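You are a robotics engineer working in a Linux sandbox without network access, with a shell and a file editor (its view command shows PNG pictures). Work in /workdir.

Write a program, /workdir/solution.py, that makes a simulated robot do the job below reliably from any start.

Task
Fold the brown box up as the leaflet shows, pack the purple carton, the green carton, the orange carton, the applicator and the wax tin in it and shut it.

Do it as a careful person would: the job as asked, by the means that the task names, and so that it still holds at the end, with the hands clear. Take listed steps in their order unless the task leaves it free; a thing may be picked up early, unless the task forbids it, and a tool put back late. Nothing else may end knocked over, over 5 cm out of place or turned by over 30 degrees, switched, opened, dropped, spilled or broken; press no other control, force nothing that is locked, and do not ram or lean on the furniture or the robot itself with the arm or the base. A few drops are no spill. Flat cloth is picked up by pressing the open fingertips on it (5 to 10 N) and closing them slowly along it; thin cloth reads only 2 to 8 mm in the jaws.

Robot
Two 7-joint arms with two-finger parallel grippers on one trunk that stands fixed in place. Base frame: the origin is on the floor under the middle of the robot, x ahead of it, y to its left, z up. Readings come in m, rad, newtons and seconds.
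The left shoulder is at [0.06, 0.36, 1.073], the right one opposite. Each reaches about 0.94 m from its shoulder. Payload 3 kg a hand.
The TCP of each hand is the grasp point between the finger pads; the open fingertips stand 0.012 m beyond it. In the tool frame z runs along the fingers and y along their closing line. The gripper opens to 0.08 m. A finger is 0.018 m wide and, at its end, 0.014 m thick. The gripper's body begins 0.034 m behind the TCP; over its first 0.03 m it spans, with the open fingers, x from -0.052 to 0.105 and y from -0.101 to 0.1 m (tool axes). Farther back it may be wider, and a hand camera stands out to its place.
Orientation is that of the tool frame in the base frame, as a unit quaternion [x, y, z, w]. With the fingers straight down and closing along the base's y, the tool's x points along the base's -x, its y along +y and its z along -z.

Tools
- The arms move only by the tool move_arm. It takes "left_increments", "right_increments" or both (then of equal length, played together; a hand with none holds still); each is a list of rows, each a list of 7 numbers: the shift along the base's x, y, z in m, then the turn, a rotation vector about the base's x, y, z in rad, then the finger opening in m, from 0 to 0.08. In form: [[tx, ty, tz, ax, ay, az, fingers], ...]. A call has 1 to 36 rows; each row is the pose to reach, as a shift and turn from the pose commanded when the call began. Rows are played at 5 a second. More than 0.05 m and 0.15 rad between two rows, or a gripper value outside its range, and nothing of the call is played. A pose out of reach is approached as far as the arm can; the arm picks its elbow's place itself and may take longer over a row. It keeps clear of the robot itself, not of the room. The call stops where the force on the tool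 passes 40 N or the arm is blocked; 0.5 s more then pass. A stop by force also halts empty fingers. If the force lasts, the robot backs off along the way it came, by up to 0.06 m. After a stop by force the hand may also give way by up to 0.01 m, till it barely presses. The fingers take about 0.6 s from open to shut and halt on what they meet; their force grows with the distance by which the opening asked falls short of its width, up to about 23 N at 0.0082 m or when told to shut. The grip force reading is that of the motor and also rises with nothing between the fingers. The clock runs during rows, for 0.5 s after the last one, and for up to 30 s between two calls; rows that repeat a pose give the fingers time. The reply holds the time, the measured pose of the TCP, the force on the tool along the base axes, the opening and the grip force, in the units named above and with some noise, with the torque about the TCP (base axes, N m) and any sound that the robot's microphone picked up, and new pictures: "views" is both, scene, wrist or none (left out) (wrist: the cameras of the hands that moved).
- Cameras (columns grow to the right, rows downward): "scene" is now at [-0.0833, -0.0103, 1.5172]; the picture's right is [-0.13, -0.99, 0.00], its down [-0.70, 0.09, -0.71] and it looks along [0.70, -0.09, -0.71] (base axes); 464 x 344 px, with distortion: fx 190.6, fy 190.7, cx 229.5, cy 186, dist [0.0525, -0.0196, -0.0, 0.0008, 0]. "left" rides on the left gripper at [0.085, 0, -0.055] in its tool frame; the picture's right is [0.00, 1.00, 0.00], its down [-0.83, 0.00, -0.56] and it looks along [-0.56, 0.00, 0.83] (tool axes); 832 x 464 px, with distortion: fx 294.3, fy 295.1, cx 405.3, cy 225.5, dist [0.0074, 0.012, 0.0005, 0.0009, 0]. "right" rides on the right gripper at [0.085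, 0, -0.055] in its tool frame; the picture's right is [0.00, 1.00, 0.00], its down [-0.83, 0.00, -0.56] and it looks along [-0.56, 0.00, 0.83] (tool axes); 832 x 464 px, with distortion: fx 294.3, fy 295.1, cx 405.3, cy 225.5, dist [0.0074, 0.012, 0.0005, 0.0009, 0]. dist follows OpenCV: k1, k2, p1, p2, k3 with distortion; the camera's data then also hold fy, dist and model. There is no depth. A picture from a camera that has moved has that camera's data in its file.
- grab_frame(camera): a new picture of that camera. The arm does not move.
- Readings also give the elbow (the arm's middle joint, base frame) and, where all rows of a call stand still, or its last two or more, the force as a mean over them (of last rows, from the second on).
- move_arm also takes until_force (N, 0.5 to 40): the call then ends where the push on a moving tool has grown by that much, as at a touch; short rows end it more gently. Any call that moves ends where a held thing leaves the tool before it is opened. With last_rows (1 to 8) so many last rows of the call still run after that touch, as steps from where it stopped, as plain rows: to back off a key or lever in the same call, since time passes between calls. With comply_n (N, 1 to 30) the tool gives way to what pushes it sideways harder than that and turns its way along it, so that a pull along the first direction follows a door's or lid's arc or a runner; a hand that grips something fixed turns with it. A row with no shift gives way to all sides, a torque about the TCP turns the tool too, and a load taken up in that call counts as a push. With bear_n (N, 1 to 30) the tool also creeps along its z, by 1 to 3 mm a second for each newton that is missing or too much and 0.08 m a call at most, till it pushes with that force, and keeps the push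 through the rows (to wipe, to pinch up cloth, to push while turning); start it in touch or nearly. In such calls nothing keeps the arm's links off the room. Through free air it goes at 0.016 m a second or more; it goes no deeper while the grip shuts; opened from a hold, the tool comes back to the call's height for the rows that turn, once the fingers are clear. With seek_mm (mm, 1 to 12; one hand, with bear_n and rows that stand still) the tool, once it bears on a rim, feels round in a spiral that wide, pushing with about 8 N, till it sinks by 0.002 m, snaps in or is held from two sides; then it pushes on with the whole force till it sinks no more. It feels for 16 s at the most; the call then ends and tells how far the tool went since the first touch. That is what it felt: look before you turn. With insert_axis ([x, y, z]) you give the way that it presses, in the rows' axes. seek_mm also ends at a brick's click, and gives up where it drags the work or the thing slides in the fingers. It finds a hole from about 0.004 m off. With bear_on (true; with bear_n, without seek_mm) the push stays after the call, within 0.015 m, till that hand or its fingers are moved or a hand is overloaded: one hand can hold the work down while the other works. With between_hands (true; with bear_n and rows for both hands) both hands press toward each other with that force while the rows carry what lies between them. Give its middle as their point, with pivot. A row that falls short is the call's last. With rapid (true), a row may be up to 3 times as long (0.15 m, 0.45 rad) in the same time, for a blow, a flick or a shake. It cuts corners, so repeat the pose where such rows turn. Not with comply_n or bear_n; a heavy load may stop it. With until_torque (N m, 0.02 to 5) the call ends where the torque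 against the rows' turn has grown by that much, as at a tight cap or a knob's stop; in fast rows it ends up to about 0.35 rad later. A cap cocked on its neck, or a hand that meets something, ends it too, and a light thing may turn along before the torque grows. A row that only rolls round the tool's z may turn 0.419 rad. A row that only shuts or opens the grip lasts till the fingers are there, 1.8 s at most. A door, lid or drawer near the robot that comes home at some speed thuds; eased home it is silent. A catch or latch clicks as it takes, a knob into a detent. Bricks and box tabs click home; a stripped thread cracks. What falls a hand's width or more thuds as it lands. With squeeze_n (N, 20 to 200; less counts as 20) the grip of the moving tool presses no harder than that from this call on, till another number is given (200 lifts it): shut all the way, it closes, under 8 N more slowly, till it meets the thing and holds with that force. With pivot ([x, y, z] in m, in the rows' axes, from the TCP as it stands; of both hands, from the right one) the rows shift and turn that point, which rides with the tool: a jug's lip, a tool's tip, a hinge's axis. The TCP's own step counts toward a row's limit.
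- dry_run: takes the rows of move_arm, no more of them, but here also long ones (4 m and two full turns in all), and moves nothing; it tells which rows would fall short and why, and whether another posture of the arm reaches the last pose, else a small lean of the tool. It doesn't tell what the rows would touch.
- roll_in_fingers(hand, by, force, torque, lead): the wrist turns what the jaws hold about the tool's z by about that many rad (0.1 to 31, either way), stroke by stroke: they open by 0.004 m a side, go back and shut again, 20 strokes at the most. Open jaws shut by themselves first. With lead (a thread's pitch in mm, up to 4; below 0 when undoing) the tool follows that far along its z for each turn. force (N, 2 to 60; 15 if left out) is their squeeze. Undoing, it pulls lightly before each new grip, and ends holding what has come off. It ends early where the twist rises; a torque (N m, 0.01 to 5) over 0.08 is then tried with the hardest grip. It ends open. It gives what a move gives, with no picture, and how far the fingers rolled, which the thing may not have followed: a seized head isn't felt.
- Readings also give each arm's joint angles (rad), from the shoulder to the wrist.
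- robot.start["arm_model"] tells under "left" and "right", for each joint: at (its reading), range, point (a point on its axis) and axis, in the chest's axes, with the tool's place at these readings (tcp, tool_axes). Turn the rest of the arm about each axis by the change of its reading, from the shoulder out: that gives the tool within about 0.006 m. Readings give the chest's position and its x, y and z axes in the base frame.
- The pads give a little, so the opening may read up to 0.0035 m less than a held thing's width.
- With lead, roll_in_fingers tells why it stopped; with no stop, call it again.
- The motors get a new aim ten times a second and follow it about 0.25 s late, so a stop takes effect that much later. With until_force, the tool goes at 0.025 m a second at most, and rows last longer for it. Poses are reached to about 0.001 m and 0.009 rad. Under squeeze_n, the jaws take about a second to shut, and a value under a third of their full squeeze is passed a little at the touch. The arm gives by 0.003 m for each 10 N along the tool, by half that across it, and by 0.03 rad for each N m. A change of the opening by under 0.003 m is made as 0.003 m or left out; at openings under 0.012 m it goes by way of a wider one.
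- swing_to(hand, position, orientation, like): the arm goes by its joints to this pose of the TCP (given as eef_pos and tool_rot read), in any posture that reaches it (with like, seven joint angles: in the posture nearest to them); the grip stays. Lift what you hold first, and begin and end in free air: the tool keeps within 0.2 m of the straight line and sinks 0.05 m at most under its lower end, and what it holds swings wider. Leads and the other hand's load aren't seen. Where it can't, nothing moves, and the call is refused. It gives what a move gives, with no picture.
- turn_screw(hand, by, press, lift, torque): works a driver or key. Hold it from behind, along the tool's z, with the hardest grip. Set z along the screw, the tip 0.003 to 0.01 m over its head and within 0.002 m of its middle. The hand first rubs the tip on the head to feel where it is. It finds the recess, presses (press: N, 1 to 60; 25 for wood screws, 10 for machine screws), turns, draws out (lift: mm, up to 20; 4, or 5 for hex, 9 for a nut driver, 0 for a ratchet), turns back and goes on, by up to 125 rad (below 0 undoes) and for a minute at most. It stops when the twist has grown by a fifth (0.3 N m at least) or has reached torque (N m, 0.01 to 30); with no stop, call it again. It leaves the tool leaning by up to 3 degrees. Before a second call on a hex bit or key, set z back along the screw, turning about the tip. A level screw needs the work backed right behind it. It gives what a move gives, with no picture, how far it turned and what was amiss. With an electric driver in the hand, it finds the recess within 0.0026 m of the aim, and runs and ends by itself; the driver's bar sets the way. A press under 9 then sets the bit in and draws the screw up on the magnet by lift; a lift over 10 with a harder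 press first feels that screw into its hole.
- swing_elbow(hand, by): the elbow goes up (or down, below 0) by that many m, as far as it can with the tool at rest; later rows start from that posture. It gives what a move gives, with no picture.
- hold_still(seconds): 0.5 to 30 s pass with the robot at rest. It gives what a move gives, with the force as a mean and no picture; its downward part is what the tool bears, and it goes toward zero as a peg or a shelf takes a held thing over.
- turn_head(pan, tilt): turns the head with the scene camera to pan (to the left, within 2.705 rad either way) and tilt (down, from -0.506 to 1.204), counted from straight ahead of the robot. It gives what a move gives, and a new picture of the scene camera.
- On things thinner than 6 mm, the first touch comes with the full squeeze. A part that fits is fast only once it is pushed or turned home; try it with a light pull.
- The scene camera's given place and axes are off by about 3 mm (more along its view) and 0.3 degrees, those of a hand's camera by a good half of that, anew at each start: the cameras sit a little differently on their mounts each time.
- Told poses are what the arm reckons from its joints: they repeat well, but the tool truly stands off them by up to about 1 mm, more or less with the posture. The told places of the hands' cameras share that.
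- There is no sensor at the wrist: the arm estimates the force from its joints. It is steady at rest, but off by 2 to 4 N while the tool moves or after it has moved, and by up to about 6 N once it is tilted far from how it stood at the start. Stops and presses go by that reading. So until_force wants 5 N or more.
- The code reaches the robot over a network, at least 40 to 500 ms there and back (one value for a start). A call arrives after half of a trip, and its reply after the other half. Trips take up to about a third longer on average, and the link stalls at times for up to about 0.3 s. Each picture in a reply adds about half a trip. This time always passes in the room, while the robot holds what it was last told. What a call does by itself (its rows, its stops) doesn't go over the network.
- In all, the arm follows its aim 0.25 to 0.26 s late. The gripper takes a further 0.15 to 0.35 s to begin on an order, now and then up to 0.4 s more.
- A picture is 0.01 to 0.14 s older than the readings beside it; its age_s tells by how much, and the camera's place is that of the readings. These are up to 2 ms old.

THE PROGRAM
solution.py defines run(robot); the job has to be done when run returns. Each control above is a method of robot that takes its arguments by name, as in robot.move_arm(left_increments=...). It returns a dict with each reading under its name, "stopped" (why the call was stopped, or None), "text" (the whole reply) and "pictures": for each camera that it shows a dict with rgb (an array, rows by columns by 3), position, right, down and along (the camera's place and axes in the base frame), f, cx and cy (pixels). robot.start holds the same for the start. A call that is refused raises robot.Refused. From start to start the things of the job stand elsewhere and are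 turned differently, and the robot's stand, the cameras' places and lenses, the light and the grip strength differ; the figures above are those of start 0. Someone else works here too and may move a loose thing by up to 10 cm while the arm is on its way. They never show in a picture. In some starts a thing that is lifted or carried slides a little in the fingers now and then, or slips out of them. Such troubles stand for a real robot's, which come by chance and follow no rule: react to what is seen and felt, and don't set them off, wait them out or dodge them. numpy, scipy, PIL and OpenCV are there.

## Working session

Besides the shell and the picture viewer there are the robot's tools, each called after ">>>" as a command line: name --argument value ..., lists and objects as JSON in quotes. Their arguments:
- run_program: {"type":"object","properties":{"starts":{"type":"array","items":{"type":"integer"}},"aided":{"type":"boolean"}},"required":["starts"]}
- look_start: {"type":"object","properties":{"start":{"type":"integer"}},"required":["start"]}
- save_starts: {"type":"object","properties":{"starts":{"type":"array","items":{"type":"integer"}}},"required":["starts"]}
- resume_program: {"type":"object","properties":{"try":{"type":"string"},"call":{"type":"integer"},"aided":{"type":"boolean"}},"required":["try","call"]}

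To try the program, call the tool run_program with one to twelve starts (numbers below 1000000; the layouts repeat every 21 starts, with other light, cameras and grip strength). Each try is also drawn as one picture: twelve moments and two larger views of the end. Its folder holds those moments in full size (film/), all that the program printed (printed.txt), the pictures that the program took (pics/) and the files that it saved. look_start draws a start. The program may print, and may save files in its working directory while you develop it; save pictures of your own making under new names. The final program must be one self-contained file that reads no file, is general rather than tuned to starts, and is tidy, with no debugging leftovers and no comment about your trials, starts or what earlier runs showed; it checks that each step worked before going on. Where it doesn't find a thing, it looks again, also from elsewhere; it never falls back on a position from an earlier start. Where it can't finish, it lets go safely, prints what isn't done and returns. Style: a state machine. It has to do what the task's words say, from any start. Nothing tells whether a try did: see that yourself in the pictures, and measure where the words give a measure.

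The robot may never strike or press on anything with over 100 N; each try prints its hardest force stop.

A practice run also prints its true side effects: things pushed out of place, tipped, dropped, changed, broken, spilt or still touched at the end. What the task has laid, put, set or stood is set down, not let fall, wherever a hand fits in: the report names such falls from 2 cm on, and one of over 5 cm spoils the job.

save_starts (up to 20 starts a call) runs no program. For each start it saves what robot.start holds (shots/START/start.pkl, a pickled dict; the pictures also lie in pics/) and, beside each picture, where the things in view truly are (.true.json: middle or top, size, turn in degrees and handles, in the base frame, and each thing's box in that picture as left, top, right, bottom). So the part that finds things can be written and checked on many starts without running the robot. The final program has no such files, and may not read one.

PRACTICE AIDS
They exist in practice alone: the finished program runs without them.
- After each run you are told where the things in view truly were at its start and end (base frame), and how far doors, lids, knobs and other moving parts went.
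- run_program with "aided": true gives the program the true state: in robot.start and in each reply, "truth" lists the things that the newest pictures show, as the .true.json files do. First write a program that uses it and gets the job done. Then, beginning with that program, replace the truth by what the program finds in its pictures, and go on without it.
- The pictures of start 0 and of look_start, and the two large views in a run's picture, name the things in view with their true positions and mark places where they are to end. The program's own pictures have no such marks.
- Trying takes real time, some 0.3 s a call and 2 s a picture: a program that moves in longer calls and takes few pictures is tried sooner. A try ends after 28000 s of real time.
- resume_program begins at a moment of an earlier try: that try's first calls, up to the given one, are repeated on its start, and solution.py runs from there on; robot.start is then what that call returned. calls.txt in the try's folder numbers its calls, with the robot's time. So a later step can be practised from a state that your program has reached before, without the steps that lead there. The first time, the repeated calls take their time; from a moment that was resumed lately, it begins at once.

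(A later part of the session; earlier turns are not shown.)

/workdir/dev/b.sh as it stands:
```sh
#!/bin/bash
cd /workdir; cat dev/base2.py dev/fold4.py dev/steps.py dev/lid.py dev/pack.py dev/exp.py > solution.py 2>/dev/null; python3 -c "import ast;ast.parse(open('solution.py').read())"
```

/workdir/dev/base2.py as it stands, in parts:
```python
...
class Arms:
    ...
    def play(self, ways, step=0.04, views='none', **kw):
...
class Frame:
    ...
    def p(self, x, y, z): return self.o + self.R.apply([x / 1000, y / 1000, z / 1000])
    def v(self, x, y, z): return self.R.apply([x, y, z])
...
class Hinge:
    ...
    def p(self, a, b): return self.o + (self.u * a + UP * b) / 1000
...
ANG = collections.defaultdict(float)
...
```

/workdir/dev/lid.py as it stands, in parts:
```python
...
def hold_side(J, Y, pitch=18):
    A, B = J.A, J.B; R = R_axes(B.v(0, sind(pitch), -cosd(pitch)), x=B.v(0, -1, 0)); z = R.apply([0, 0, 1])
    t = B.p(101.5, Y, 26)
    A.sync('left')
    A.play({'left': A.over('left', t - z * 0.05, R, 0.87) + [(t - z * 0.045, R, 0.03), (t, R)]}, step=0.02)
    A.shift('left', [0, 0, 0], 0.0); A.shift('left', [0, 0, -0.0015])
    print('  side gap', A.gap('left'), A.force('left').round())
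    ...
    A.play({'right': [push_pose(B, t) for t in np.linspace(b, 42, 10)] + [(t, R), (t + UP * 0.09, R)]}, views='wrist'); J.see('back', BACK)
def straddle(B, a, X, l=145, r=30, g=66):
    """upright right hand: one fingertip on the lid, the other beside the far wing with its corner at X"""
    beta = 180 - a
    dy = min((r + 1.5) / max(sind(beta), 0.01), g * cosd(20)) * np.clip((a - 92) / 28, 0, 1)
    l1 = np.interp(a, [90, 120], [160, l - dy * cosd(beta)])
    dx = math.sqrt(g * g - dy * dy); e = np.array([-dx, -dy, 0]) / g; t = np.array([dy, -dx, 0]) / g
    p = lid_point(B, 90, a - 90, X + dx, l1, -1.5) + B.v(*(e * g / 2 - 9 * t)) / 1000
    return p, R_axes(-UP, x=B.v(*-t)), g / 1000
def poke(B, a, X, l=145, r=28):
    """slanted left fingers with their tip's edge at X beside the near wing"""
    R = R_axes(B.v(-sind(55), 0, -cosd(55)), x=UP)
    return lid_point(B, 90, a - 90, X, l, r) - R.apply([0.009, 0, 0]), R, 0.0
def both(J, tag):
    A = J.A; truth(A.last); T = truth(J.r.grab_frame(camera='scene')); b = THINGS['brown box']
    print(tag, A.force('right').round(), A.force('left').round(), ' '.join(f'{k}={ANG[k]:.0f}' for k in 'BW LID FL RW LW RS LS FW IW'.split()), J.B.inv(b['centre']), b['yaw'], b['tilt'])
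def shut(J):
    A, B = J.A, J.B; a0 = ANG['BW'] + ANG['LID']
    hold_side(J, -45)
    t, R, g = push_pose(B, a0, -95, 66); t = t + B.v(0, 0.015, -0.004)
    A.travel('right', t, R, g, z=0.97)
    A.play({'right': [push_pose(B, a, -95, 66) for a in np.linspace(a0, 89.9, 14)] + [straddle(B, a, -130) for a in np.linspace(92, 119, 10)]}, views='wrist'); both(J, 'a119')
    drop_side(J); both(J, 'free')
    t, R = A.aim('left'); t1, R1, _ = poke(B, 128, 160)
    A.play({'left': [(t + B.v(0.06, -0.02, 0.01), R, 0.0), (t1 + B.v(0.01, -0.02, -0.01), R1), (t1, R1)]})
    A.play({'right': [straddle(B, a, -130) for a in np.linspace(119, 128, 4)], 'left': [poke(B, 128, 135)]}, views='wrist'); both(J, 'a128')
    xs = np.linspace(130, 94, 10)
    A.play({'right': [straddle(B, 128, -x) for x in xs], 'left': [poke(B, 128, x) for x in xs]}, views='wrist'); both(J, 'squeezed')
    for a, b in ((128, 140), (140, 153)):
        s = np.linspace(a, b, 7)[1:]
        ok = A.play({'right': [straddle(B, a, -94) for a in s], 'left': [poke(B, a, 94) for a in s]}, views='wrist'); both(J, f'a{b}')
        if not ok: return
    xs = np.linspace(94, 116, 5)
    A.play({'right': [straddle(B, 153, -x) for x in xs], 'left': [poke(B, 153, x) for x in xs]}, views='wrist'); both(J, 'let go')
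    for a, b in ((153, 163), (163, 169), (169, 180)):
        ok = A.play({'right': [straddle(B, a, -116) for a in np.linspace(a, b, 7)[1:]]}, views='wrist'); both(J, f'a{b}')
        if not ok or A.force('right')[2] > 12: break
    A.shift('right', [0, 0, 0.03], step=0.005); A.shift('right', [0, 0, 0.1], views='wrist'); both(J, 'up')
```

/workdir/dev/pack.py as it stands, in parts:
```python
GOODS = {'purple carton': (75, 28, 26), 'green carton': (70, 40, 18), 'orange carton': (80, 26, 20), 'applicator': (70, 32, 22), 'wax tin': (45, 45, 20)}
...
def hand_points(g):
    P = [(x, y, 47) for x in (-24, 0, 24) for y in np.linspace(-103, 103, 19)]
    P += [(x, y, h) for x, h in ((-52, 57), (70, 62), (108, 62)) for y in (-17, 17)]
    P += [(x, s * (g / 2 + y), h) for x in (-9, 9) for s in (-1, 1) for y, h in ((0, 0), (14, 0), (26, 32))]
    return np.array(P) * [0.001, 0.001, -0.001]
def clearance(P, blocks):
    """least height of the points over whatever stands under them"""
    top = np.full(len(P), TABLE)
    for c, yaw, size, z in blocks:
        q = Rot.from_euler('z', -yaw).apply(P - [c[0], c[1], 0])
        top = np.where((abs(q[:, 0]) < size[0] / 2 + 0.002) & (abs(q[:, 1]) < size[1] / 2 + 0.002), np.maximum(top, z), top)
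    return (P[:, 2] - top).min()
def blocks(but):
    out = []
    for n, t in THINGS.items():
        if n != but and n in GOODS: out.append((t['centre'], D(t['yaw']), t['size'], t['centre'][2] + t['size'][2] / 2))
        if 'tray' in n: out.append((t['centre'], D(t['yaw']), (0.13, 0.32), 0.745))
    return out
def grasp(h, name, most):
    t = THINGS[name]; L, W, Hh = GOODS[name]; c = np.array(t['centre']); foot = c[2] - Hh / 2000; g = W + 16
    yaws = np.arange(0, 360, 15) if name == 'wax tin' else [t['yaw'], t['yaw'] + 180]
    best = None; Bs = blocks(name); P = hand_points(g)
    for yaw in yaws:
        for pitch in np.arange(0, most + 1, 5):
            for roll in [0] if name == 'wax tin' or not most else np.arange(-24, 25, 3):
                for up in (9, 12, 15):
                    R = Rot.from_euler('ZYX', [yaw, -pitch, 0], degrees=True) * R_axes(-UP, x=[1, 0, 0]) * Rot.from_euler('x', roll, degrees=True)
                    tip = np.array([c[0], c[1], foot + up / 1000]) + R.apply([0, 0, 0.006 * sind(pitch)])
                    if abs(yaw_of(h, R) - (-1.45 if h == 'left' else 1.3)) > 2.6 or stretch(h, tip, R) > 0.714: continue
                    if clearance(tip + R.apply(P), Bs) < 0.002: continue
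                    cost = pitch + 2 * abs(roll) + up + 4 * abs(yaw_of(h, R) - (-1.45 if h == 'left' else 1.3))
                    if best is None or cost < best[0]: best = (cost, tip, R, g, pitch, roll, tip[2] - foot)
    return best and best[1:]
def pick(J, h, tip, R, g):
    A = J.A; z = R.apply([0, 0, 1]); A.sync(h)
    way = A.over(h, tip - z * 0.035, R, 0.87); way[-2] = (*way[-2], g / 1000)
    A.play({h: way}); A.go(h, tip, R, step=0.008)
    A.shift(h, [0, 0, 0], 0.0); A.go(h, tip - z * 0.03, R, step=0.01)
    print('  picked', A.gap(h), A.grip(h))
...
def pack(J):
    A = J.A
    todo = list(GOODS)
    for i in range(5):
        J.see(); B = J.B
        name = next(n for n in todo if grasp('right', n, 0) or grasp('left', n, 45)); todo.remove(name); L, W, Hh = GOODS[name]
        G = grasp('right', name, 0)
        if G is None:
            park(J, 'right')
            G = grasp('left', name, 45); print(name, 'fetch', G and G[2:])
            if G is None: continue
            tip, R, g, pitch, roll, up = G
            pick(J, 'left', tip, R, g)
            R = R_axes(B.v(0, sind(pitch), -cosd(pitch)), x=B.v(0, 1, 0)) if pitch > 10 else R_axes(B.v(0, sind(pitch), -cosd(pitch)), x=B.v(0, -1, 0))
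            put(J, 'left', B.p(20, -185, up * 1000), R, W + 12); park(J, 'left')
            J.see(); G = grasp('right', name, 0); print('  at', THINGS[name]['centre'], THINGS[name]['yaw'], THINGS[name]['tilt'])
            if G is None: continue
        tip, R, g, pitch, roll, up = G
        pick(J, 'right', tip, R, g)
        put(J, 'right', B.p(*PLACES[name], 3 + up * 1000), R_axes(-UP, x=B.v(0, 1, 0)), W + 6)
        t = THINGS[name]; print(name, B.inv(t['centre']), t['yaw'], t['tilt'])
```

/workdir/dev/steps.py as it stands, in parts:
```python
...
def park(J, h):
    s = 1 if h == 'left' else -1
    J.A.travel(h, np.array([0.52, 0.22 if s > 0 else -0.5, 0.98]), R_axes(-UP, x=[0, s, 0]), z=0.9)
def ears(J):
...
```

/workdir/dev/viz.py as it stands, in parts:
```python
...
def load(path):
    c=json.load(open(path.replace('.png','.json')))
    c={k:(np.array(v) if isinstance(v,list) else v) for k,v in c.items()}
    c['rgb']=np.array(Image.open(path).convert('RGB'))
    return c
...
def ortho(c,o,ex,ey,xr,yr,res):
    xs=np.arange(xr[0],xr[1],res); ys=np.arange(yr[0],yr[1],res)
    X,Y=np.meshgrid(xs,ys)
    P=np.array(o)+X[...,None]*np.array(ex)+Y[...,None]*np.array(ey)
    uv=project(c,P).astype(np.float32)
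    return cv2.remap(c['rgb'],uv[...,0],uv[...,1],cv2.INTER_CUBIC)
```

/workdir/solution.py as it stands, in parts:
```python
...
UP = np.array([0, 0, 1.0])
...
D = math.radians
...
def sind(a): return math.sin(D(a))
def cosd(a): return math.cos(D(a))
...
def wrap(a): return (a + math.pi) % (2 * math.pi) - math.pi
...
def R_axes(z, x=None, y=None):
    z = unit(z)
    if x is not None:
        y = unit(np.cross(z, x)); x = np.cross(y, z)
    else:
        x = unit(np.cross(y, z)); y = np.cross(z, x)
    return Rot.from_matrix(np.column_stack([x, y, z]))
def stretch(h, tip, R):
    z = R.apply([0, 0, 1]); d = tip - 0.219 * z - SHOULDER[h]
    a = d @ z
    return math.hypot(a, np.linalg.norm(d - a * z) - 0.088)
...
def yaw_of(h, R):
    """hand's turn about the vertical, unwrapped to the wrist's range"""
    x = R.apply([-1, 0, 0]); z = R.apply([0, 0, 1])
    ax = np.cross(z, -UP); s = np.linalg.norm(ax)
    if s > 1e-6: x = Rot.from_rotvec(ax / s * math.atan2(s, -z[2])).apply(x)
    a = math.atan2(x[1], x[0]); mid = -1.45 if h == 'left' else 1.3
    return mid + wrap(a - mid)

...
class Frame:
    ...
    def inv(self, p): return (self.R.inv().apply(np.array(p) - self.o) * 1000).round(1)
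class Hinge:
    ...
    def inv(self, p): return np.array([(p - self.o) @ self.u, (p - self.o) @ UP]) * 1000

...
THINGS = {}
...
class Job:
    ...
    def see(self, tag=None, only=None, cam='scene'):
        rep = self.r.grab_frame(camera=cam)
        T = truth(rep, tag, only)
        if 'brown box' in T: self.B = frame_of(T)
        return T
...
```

```bash
cd /workdir; tail -1 runs/059_start0/calls.txt; python3 - <<'E'
s=open('dev/pack.py').read()
a=s.index('def grasp('); b=s.index('def pick(')
s=s[:a]+'''def grasp(h, name, most):
    t = THINGS[name]; L, W, Hh = GOODS[name]; c = np.array(t['centre']); foot = c[2] - Hh / 2000
    if h == 'right' and c[1] > 0.07: return None
    mid = -1.45 if h == 'left' else 1.3; Bs = blocks(name)
    if name == 'wax tin': turns = [(y, 0) for y in range(0, 360, 15)]
    else: turns = [(t['yaw'] + y + k, k) for y in (0, 180) for k in ((0, -15, 15, -30, 30) if most else (0,))]
    ways = [(pitch + 2 * abs(roll) + up + 0.6 * abs(skew) + 4 * abs(wrap(D(yaw + 180) - mid)), yaw, skew, pitch, roll, up) for yaw, skew in turns for pitch in range(0, most + 1, 5)
            for roll in ([0] if name == 'wax tin' or not most else range(-15, 16, 3)) for up in (9, 12) if abs(wrap(D(yaw + 180) - mid)) < 2.6]
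    for cost, yaw, skew, pitch, roll, up in sorted(ways):
        R = Rot.from_euler('ZYX', [yaw, -pitch, 0], degrees=True) * R_axes(-UP, x=[1, 0, 0]) * Rot.from_euler('x', roll, degrees=True)
        tip = np.array([c[0], c[1], foot + up / 1000]) + R.apply([0, 0, 0.004 * sind(pitch)])
        g = W / cosd(skew) + 18 * abs(math.tan(D(skew))) + 14
        if stretch(h, tip, R) < 0.714 and clearance(tip + R.apply(hand_points(g)), Bs) > 0.002:
            return tip, R, g, pitch, (roll, skew), tip[2] - foot
'''+s[b:]
s=s.replace("""    todo = list(GOODS)
    for i in range(5):""","""    todo = [n for n in GOODS if max(abs(J.B.inv(THINGS[n]['centre'])[:2])) > 90]
    for i in range(len(todo)):""")
open('dev/pack.py','w').write(s)
s=open('dev/steps.py').read()
s=s.replace("np.array([0.52, 0.22 if s > 0 else -0.5, 0.98])","np.array([0.5, 0.36 if s > 0 else -0.5, 0.98])")
open('dev/steps.py','w').write(s)
E
cat > dev/exp.py <<'E'

def run(robot):
    J = Job(robot); A = J.A; J.zt = 0.87; J.verbose = False
    park(J, 'right'); park(J, 'left')
    J.see('start')
    pack(J)
    J.see('end')
E
dev/b.sh; python3 - <<'E'
import json,glob,time
exec(open('/workdir/solution.py').read())
for s in (0,3,4,5,7,8,10):
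    THINGS.clear(); t0=time.time()
    for f in glob.glob(f'/workdir/shots/{s}/pics/000_*.true.json'):
        for t in json.load(open(f))['things']: THINGS[t['name']]=t
    out=[]
    for n in GOODS:
        G=grasp('right',n,0); G2=None if G else grasp('left',n,45)
        out.append('R' if G else (G2 and (int(G2[3]),G2[4],round(G2[5]*1000),round(yaw_of('left',G2[1]),1)))); 
        if G or G2: del THINGS[n]
    print(s,out,round(time.time()-t0,1))
E
```

```text
355 845.4 s grab_frame
0 [None, (0, (0, 0), 9, -2.0), (0, (0, 0), 9, -2.0), (0, (0, 0), 9, -2.0), (0, (0, 0), 9, -1.6)] 0.2
3 [(10, (0, 0), 8, -4.0), (0, (0, 0), 9, -0.9), (0, (0, 0), 9, -0.9), 'R', 'R'] 0.0
4 ['R', 'R', (0, (0, 0), 9, -1.6), (0, (-12, 0), 12, -1.6), (40, (0, 0), 10, -3.1)] 0.1
5 ['R', 'R', 'R', (0, (-9, 0), 9, -1.3), (30, (0, 0), 10, -3.1)] 0.0
7 [(20, (-6, -15), 11, -2.4), (0, (0, 0), 9, -2.1), (0, (0, 0), 9, -2.1), (0, (0, 0), 9, -2.1), (0, (0, 0), 9, -1.6)] 0.1
8 [(0, (0, 0), 9, -1.7), (0, (0, 0), 9, -1.7), (0, (0, 0), 9, -1.7), (0, (-9, 0), 9, -1.7), (40, (0, 0), 7, -3.1)] 0.0
10 [(0, (0, 0), 9, -1.3), (0, (0, 0), 9, -1.3), (0, (0, 0), 9, -1.3), (0, (-12, 0), 12, -1.3), (40, (0, 0), 10, -3.1)] 0.1
```

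```bash
cd /workdir; sed -i 's/(0, -15, 15, -30, 30)/(0, -15, 15, -30, 30, -40, 40)/' dev/pack.py; dev/b.sh
```

```text
(no output)
```

>>> resume_program --try "059_start0" --call 355 --aided true

```text
start 0: the program ran to its end; ended at 948 s after 46 calls; force stops 0; side effects: none; picture: runs/060_start0/film.png
truly, at the start (base frame, m): brown box middle [0.702, -0.223, 0.741], turned 176.0 degrees; purple carton middle [0.873, 0.088, 0.757], turned 68.0 degrees; brown box inside top [0.702, -0.224, 0.743], turned 176.0 degrees; green carton middle [0.813, 0.113, 0.753], turned 68.0 degrees; orange carton middle [0.753, 0.137, 0.754], turned 68.0 degrees; applicator middle [0.699, 0.16, 0.755], turned 68.0 degrees; wax tin middle [0.639, 0.184, 0.754], turned 68.0 degrees; brown box right side middle [0.574, -0.214, 0.741], turned to 0.0 degrees (shut 90.0, open 0.0); brown box right front ear middle [0.583, -0.096, 0.741], turned to -0.0 degrees (shut 90.0, open 0.0); brown box right back ear middle [0.566, -0.331, 0.741], turned to 0.0 degrees (shut 90.0, open 0.0); brown box front wall middle [0.711, -0.105, 0.741], turned to -0.0 degrees (shut 90.0, open 0.0); brown box back wall middle [0.694, -0.341, 0.741], turned to -0.0 degrees (shut 90.0, open 0.0); blue goods tray middle [0.757, 0.136, 0.744], turned 68.0 degrees; brown box wall top middle [0.713, -0.075, 0.741], turned to -0.0 degrees (shut 90.0, open 0.0); brown box right lid wing middle [0.568, -0.448, 0.741], turned to 0.0 degrees (shut 90.0, open 0.0); brown box inner wall middle [0.715, -0.046, 0.741], turned to -0.0 degrees (shut 90.0, open 0.0)
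truly, at the end (base frame, m): brown box middle [0.639, -0.188, 0.741], turned -178.0 degrees; purple carton middle [0.69, -0.155, 0.756], turned -88.0 degrees; brown box inside top [0.639, -0.19, 0.743], turned -178.0 degrees; green carton middle [0.593, -0.227, 0.752], turned 92.0 degrees; orange carton middle [0.64, -0.159, 0.753], turned 92.0 degrees; applicator middle [0.588, -0.153, 0.754], turned 92.0 degrees; wax tin middle [0.681, -0.229, 0.753], turned 87.0 degrees; brown box left back ear middle [0.715, -0.277, 0.769], turned to 83.8 degrees (shut 90.0, open 0.0); brown box left side middle [0.741, -0.185, 0.768], turned to 88.8 degrees (shut 90.0, open 0.0); brown box back wall middle [0.643, -0.302, 0.756], turned to 32.9 degrees (shut 90.0, open 0.0); brown box wall top middle [0.636, -0.1, 0.795], turned to 83.0 degrees (shut 90.0, open 0.0); brown box right back ear middle [0.57, -0.282, 0.768], turned to 85.0 degrees (shut 90.0, open 0.0); brown box inner wall middle [0.636, -0.104, 0.769], turned to 96.2 degrees (shut 90.0, open 0.0); brown box left front ear middle [0.709, -0.097, 0.769], turned to 89.6 degrees (shut 90.0, open 0.0); brown box front wall middle [0.636, -0.097, 0.768], turned to 89.5 degrees (shut 90.0, open 0.0); brown box left lid wing middle [0.755, -0.387, 0.833], turned to 55.3 degrees (shut 90.0, open 0.0)
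truly, parts that move: brown box right side turns from 90 (shut) to 0 (open) degrees: 0 at the start, 0 to 89.6 on the way, 89.6 at the end; brown box right front ear turns from 90 (shut) to 0 (open) degrees: -0 at the start, -0 to 89.6 on the way, 89.6 at the end; brown box right back ear turns from 90 (shut) to 0 (open) degrees: 0 at the start, 0 to 85 on the way, 85 at the end; brown box front wall turns from 90 (shut) to 0 (open) degrees: -0 at the start, -0 to 89.5 on the way, 89.5 at the end; brown box back wall turns from 90 (shut) to 0 (open) degrees: -0 at the start, -0 to 32.9 on the way, 32.9 at the end; brown box wall top turns from 90 (shut) to 0 (open) degrees: -0 at the start, -0 to 83 on the way, 83 at the end; brown box right lid wing turns from 90 (shut) to 0 (open) degrees: 0 at the start, 0 to 53 on the way, 53 at the end; brown box inner wall turns from 90 (shut) to 0 (open) degrees: -0 at the start, -0 to 96.2 on the way, 96.2 at the end
start BW=33 LBE=84 LW=55 FL=97 RBE=85 RW=53 RS=90 (0.639, -0.188, -178.0, 0) t=0
purple carton fetch (65.65519746249484, 30, (-3, -40), np.float64(0.007270322907866222))
  picked 27.799999999999997 23.1
  put [ 1.  0. -1.] 27.799999999999997
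  at [0.613, 0.002, 0.753] -87.0 0
  picked 27.5 23.1
  put [-0.  1.  4.] 27.5
purple carton [-52.1 -31.2  16. ] -88.0 0
wax tin fetch (59.0, 0, (0, 0), np.float64(0.009000000000000008))
  picked 44.0 22.7
  put [ 0. -0.  1.] 44.0
  at [0.612, -0.004, 0.75] 69.0 0
  picked 44.0 23.0
  put [0. 1. 1.] 44.0
wax tin [-40.5  42.4  13. ] 87.0 0
end BW=33 FW=90 IW=96 LBE=84 LFE=90 LW=55 LS=89 RBE=85 WT=83 (0.639, -0.188, -178.0, 0) t=0
```

```bash
cd /workdir; tail -1 runs/060_start0/calls.txt; python3 - <<'E'
s=open('dev/lid.py').read()
s=s.replace("def straddle(B, a, X, l=145,","def straddle(B, a, X, l=150,")
s=s.replace("hold_side(J, -45)\n","hold_side(J, -55, 24)\n")
s=s.replace("t = B.p(101.5, Y, 26)","t = B.p(101.5, Y, 26 + max(0, pitch - 18))")
s=s.replace("np.linspace(92, 119, 10)]}, views='wrist'); both(J, 'a119')","np.linspace(92, 128, 13)]}, views='wrist'); both(J, 'a128')")
s=s.replace("""    A.play({'right': [straddle(B, a, -130) for a in np.linspace(119, 128, 4)], 'left': [poke(B, 128, 135)]}, views='wrist'); both(J, 'a128')
""","""    A.play({'left': [poke(B, 128, 130)]}, views='wrist'); both(J, 'ready')
""")
s=s.replace("        if not ok: return\n    xs","        if not ok or min(ANG['RW'], ANG['LW']) < 80: return\n    xs")
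s=s.replace("'BW LID FL RW LW RS LS FW IW'.split()","'BW LID FL RW LW'.split()")
open('dev/lid.py','w').write(s)
E
cat > dev/exp.py <<'E'

def run(robot):
    J = Job(robot); A = J.A; J.zt = 0.87; J.verbose = False
    J.see('start')
    shut(J)
    robot.hold_still(seconds=10)
    J.see('end')
E
dev/b.sh
```

```text
401 947.5 s grab_frame
```

>>> resume_program --try "060_start0" --call 401 --aided true

```text
start 0: the program ran to its end; ended at 1012 s after 31 calls; force stops 0; side effects: none; picture: runs/061_start0/film.png
truly, at the start (base frame, m): brown box middle [0.702, -0.223, 0.741], turned 176.0 degrees; purple carton middle [0.873, 0.088, 0.757], turned 68.0 degrees; brown box inside top [0.702, -0.224, 0.743], turned 176.0 degrees; green carton middle [0.813, 0.113, 0.753], turned 68.0 degrees; orange carton middle [0.753, 0.137, 0.754], turned 68.0 degrees; applicator middle [0.699, 0.16, 0.755], turned 68.0 degrees; wax tin middle [0.639, 0.184, 0.754], turned 68.0 degrees; brown box right side middle [0.574, -0.214, 0.741], turned to 0.0 degrees (shut 90.0, open 0.0); brown box right front ear middle [0.583, -0.096, 0.741], turned to -0.0 degrees (shut 90.0, open 0.0); brown box right back ear middle [0.566, -0.331, 0.741], turned to 0.0 degrees (shut 90.0, open 0.0); brown box front wall middle [0.711, -0.105, 0.741], turned to -0.0 degrees (shut 90.0, open 0.0); brown box back wall middle [0.694, -0.341, 0.741], turned to -0.0 degrees (shut 90.0, open 0.0); blue goods tray middle [0.757, 0.136, 0.744], turned 68.0 degrees; brown box wall top middle [0.713, -0.075, 0.741], turned to -0.0 degrees (shut 90.0, open 0.0); brown box right lid wing middle [0.568, -0.448, 0.741], turned to 0.0 degrees (shut 90.0, open 0.0); brown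 box inner wall middle [0.715, -0.046, 0.741], turned to -0.0 degrees (shut 90.0, open 0.0)
truly, at the end (base frame, m): brown box middle [0.648, -0.188, 0.741], turned -172.0 degrees; applicator middle [0.595, -0.155, 0.754], turned 97.0 degrees; brown box right front ear middle [0.565, -0.11, 0.768], turned to 89.6 degrees (shut 90.0, open 0.0); brown box right lid wing middle [0.552, -0.202, 0.775], turned to 88.0 degrees (shut 90.0, open 0.0); brown box right side middle [0.548, -0.201, 0.768], turned to 89.6 degrees (shut 90.0, open 0.0); brown box wall top middle [0.637, -0.1, 0.795], turned to 83.0 degrees (shut 90.0, open 0.0); brown box lid flap middle [0.638, -0.109, 0.776], turned to 96.9 degrees (shut 90.0, open 0.0); brown box inner wall middle [0.637, -0.104, 0.769], turned to 96.1 degrees (shut 90.0, open 0.0); brown box front wall middle [0.636, -0.097, 0.768], turned to 89.5 degrees (shut 90.0, open 0.0); brown box lid middle [0.649, -0.192, 0.796], turned to 88.4 degrees (shut 90.0, open 0.0); brown box left lid wing middle [0.745, -0.176, 0.775], turned to 87.9 degrees (shut 90.0, open 0.0); brown box left side middle [0.749, -0.174, 0.768], turned to 89.2 degrees (shut 90.0, open 0.0); brown box right back ear middle [0.588, -0.285, 0.768], turned to 90.0 degrees (shut 90.0, open 0.0); brown box left back ear middle [0.732, -0.266, 0.768], turned to 90.0 degrees (shut 90.0, open 0.0); brown box back wall middle [0.661, -0.279, 0.768], turned to 90.4 degrees (shut 90.0, open 0.0); box leaflet middle [1.016, -0.321, 0.873], turned -90.0 degrees
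truly, parts that move: brown box right side turns from 90 (shut) to 0 (open) degrees: 0 at the start, 0 to 89.7 on the way, 89.6 at the end; brown box right front ear turns from 90 (shut) to 0 (open) degrees: -0 at the start, -0 to 89.6 on the way, 89.6 at the end; brown box right back ear turns from 90 (shut) to 0 (open) degrees: 0 at the start, 0 to 90 on the way, 90 at the end; brown box front wall turns from 90 (shut) to 0 (open) degrees: -0 at the start, -0 to 89.5 on the way, 89.5 at the end; brown box back wall turns from 90 (shut) to 0 (open) degrees: -0 at the start, -0 to 90.5 on the way, 90.4 at the end; brown box wall top turns from 90 (shut) to 0 (open) degrees: -0 at the start, -0 to 83 on the way, 83 at the end; brown box right lid wing turns from 90 (shut) to 0 (open) degrees: 0 at the start, 0 to 101.3 on the way, 88 at the end; brown box inner wall turns from 90 (shut) to 0 (open) degrees: -0 at the start, -0 to 96.2 on the way, 96.1 at the end
start BW=33 FW=90 IW=96 LBE=84 LFE=90 LW=55 LS=89 RBE=85 WT=83 (0.639, -0.188, -178.0, 0) t=0
  side gap 2.7 [0. 0. 1.]
a128 [ 1. -1.  2.] [1. 1. 2.] BW=33 LID=37 FL=97 RW=53 LW=55 [-1.  0.  1.] -178.0 0
free [ 1. -1.  2.] [ 1. -0. -1.] BW=33 LID=37 FL=97 RW=53 LW=55 [-1. -1.  1.] -178.0 0
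ready [0. 0. 3.] [-1.  1. -0.] BW=90 LID=37 FL=97 RW=53 LW=55 [-1. -1.  1.] -177.0 0
squeezed [ 3. -2.  5.] [-4.  0. -1.] BW=90 LID=33 FL=97 RW=99 LW=90 [ 0.8 -6.   1. ] -174.0 0
a140 [2. 0. 4.] [-4. -0. -1.] BW=90 LID=46 FL=97 RW=101 LW=90 [ 0.8 -6.   1. ] -174.0 0
a153 [1. 2. 8.] [-2.  1. -1.] BW=89 LID=61 FL=97 RW=101 LW=92 [-2.  -0.9  1. ] -172.0 0
let go [-1.  0.  2.] [ 1.  2. -1.] BW=90 LID=61 FL=97 RW=88 LW=87 [-9.   0.3  1. ] -172.0 0
a163 [0. 1. 5.] [ 1.  2. -1.] BW=90 LID=70 FL=97 RW=88 LW=87 [-9.   0.3  1. ] -172.0 0
a169 [0. 2. 4.] [ 1.  2. -1.] BW=90 LID=76 FL=97 RW=88 LW=88 [-9.   0.3  1. ] -172.0 0
a180 [-1.  2.  5.] [ 1.  2. -1.] BW=90 LID=88 FL=97 RW=88 LW=88 [-9.   0.3  1. ] -172.0 0
up [-1. -0.  2.] [ 2.  2. -1.] BW=90 LID=88 FL=97 RW=88 LW=88 [-9.   0.3  1. ] -172.0 0
end BW=90 FW=90 IW=96 LBE=90 LW=88 LS=89 LID=88 FL=97 RBE=90 RFE=90 RW=88 RS=90 WT=83 (0.648, -0.188, -172.0, 0) t=0
```

View /workdir/runs/061_start0/film.png

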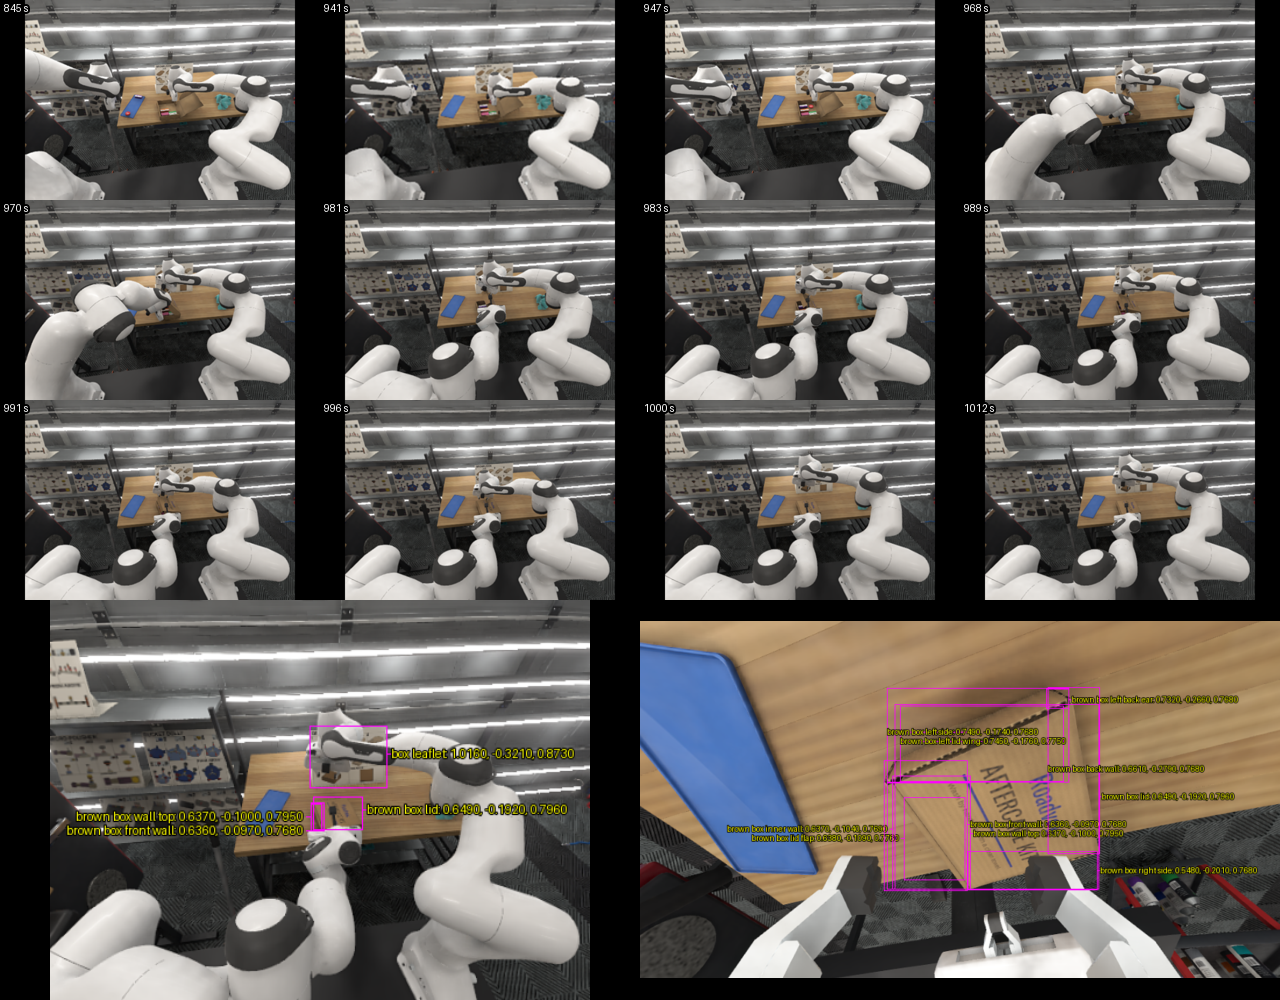

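```bash
cd /workdir; mkdir -p keep; cp dev/*.py keep/
```

```text
(no output)
```

```bash
cd /workdir; cat > tmp/chroma.py <<'E'
import sys,numpy as np,cv2
from PIL import Image
fs=sys.argv[1:]
rows=[]
for f in fs:
    im=np.array(Image.open(f).convert('RGB').rotate(180)).astype(np.float32)
    L=np.log(cv2.GaussianBlur(im,(0,0),1.0)+2)
    a=L[...,0]-L[...,2]; b=L[...,1]-0.62*L[...,0]-0.38*L[...,2]
    def n(v,w): return np.clip((v-np.median(v[100:400,200:600]))/w*128+128,0,255).astype(np.uint8)
    rows.append(np.hstack([im.astype(np.uint8),np.dstack([n(a,0.25)]*3),np.dstack([n(b,0.05)]*3)]))
M=np.vstack(rows); M=cv2.resize(M,None,fx=0.62,fy=0.62,interpolation=cv2.INTER_AREA)
Image.fromarray(M).save('tmp/a.png')
E
python3 tmp/chroma.py shots/1/pics/000_right.png shots/5/pics/000_right.png shots/12/pics/000_right.png runs/053_start0/pics/308_right.png
```

```text
(no output)
```

View /workdir/tmp/a.png

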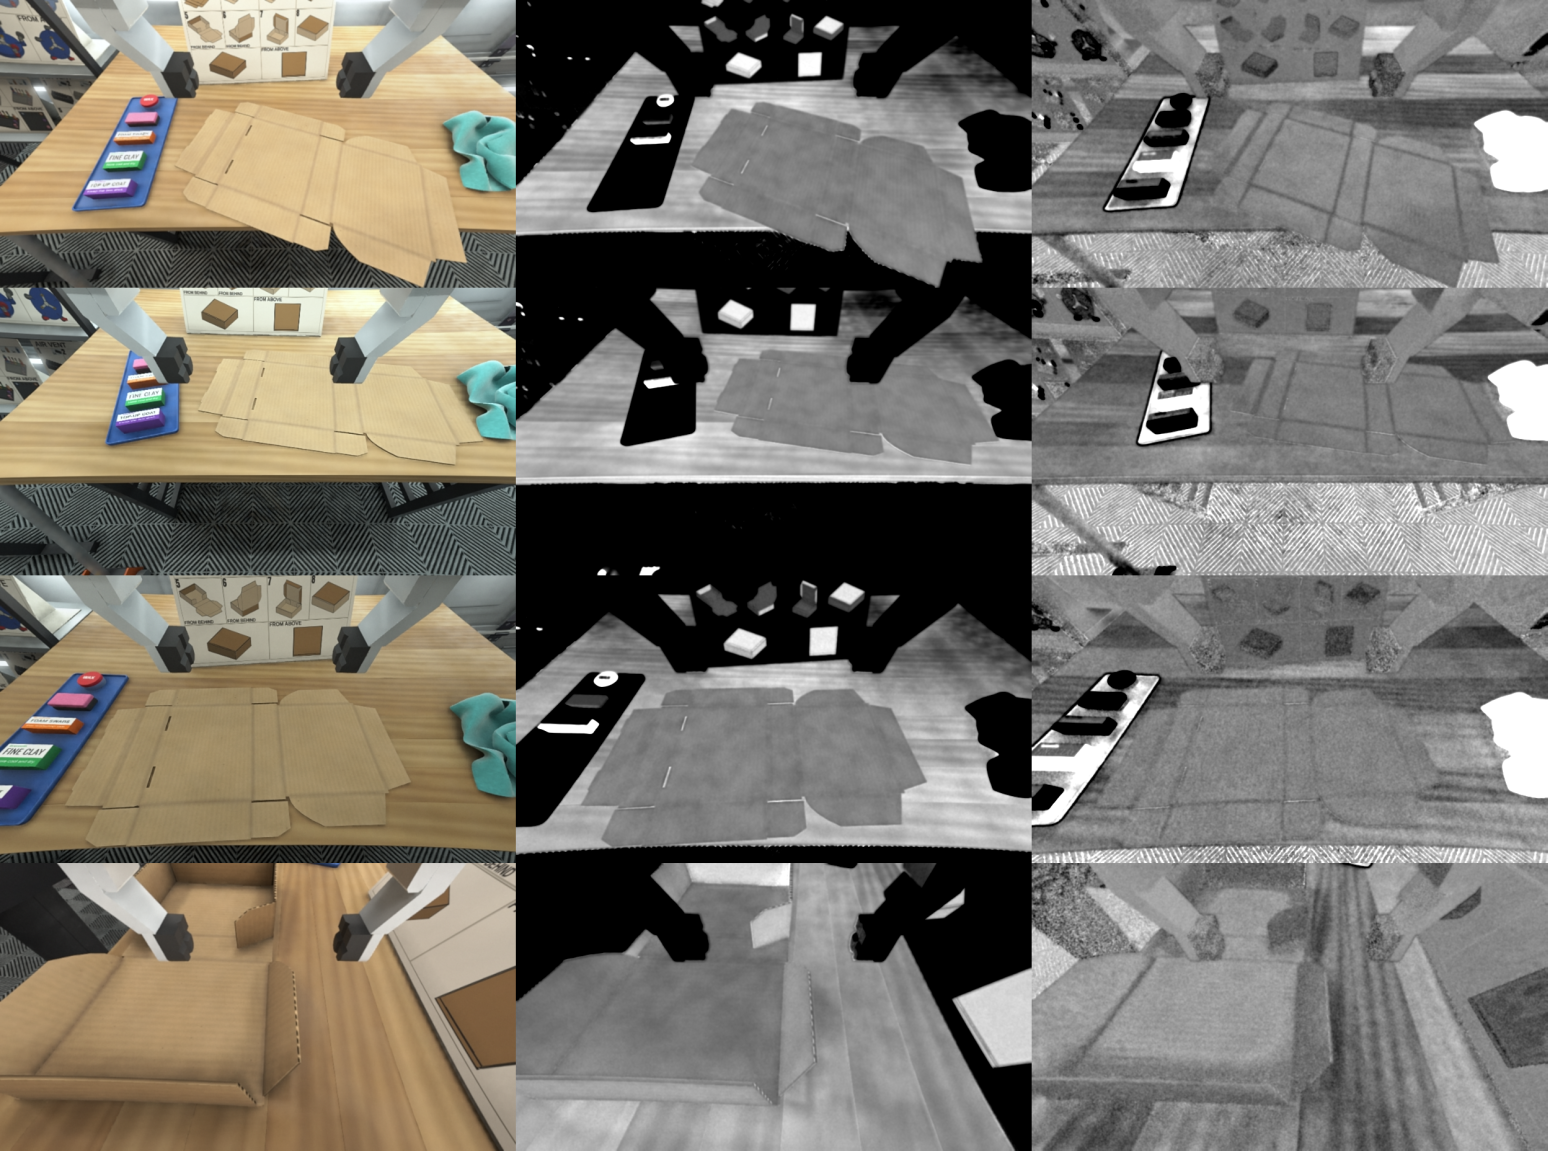

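```bash
cd /workdir; cat > tmp/room.py <<'E'
import json,numpy as np,sys,cv2,glob,math
sys.path.insert(0,'dev'); import viz
res=0.002
for s in range(20):
    T={}
    for f in glob.glob(f'shots/{s}/pics/000_*.true.json'):
        for t in json.load(open(f))['things']: T[t['name']]=t
    c=viz.load(f'shots/{s}/pics/000_scene.png')
    im=viz.ortho(c,[0,0,.74],[0,1,0],[1,0,0],(-.9,.5),(.42,1.1),res).astype(float)
    L=np.log(im+3); a=L[...,0]-L[...,2]
    hsv=cv2.cvtColor(im.astype(np.uint8),cv2.COLOR_RGB2HSV)
    wood=(a>0.3)&(hsv[...,0]<26)&(hsv[...,0]>8)
    g=cv2.GaussianBlur(L.mean(2),(0,0),1); g=np.gradient(g,axis=0)
    pts=[]
    for j in range(100,600,10):
        col=wood[:,j-3:j+4].mean(1)>0.5
        i=next((i for i in range(150) if col[i:i+8].all()),None)
        if i is None: continue
        k=i+np.argmax(g[i:i+16,j-3:j+4].mean(1)); pts.append((-.9+j*res,.42+i*res,.42+k*res))
    pts=np.array(pts)
    from scipy.stats import theilslopes
    p=theilslopes(pts[:,1],pts[:,0]); q=theilslopes(pts[:,2],pts[:,0])
    b=T['brown box']; cx,cy=b['centre'][:2]; yaw=math.radians(b['yaw'])
    edge=q[1]+q[0]*cy
    tr=T.get('blue goods tray')
    if tr is None:
        pu,wa=np.array(T['purple carton']['centre']),np.array(T['wax tin']['centre']); tr={'centre':(pu+wa)/2,'yaw':T['purple carton']['yaw']}
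    ty=math.radians(tr['yaw']); u=np.array([math.cos(ty),math.sin(ty)]); v=np.array([-u[1],u[0]])
    P=np.array([np.array(tr['centre'][:2])+u*i+v*j for i in np.linspace(-.065,.065,14) for j in np.linspace(-.16,.16,33)])
    wx=edge+.11; m=P[:,0]<wx+.11
    teal=(hsv[...,0]>75)&(hsv[...,0]<98)&(hsv[...,1]>70); teal[:int((edge-.42)/res)]=0
    teal=cv2.morphologyEx(teal.astype(np.uint8),cv2.MORPH_OPEN,np.ones((5,5)))
    I,Jj=np.nonzero(teal[:int((wx+.1-.42)/res),:300]); ytow=-.9+Jj.max()*res
    e=cx+0.1545*math.cos(yaw)-(q[1]+q[0]*(cy+.1545*math.sin(yaw)))
    print(s,f"edge {p[1]+p[0]*cy:.3f}/{edge:.3f} slope {math.degrees(q[0]):.1f} box {cx:.3f},{cy:.3f},{(b['yaw'])%360-180:+.0f} e={e*1000:.0f} work x {wx:.3f} y<= {P[m,1].min()-.206:.3f} y>= {ytow+.362:.3f}")
E
python3 tmp/room.py
```

```text
0 edge 0.498/0.518 slope 0.0 box 0.702,-0.223,-4 e=30 work x 0.628 y<= -0.130 y>= -0.324
1 edge 0.488/0.491 slope 1.4 box 0.668,-0.230,-20 e=30 work x 0.602 y<= -0.180 y>= -0.264
2 edge 0.496/0.515 slope 0.2 box 0.669,-0.187,-12 e=3 work x 0.625 y<= -0.109 y>= -0.212
3 edge 0.538/0.566 slope 0.0 box 0.728,-0.317,+7 e=9 work x 0.676 y<= -0.275 y>= -0.318
4 edge 0.544/0.570 slope 0.2 box 0.723,-0.262,+2 e=-1 work x 0.680 y<= -0.229 y>= -0.322
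5 edge 0.492/0.520 slope 0.0 box 0.728,-0.324,-10 e=56 work x 0.630 y<= -0.288 y>= -0.322
6 edge 0.496/0.520 slope 0.2 box 0.703,-0.117,+16 e=34 work x 0.630 y<= -0.136 y>= -0.216
7 edge 0.542/0.568 slope -0.4 box 0.719,-0.225,+0 e=-4 work x 0.678 y<= -0.124 y>= -0.278
8 edge 0.491/0.513 slope -0.5 box 0.679,-0.132,-9 e=13 work x 0.623 y<= -0.016 y>= -0.170
9 edge 0.494/0.520 slope 0.0 box 0.683,-0.227,+9 e=10 work x 0.630 y<= -0.205 y>= -0.316
10 edge 0.492/0.518 slope 0.4 box 0.669,-0.189,-21 e=6 work x 0.628 y<= -0.130 y>= -0.276
11 edge 0.494/0.520 slope -0.2 box 0.697,-0.196,-15 e=28 work x 0.630 y<= -0.091 y>= -0.272
12 edge 0.487/0.516 slope -0.1 box 0.678,-0.055,+2 e=8 work x 0.626 y<= -0.034 y>= -0.180
13 edge 0.494/0.522 slope 0.2 box 0.676,-0.224,+7 e=1 work x 0.632 y<= -0.113 y>= -0.274
14 edge 0.500/0.526 slope 0.2 box 0.697,-0.247,-23 e=29 work x 0.636 y<= -0.154 y>= -0.276
15 edge 0.498/0.522 slope -0.2 box 0.701,-0.225,-2 e=25 work x 0.632 y<= -0.210 y>= -0.316
16 edge 0.498/0.523 slope -0.3 box 0.710,-0.213,-22 e=44 work x 0.633 y<= -0.187 y>= -0.268
17 edge 0.500/0.524 slope 0.0 box 0.667,-0.159,-12 e=-8 work x 0.634 y<= -0.147 y>= -0.276
18 edge 0.494/0.516 slope 0.3 box 0.691,-0.232,+5 e=21 work x 0.626 y<= -0.159 y>= -0.264
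19 edge 0.498/0.519 slope 0.3 box 0.714,-0.244,+2 e=41 work x 0.629 y<= -0.187 y>= -0.262
```

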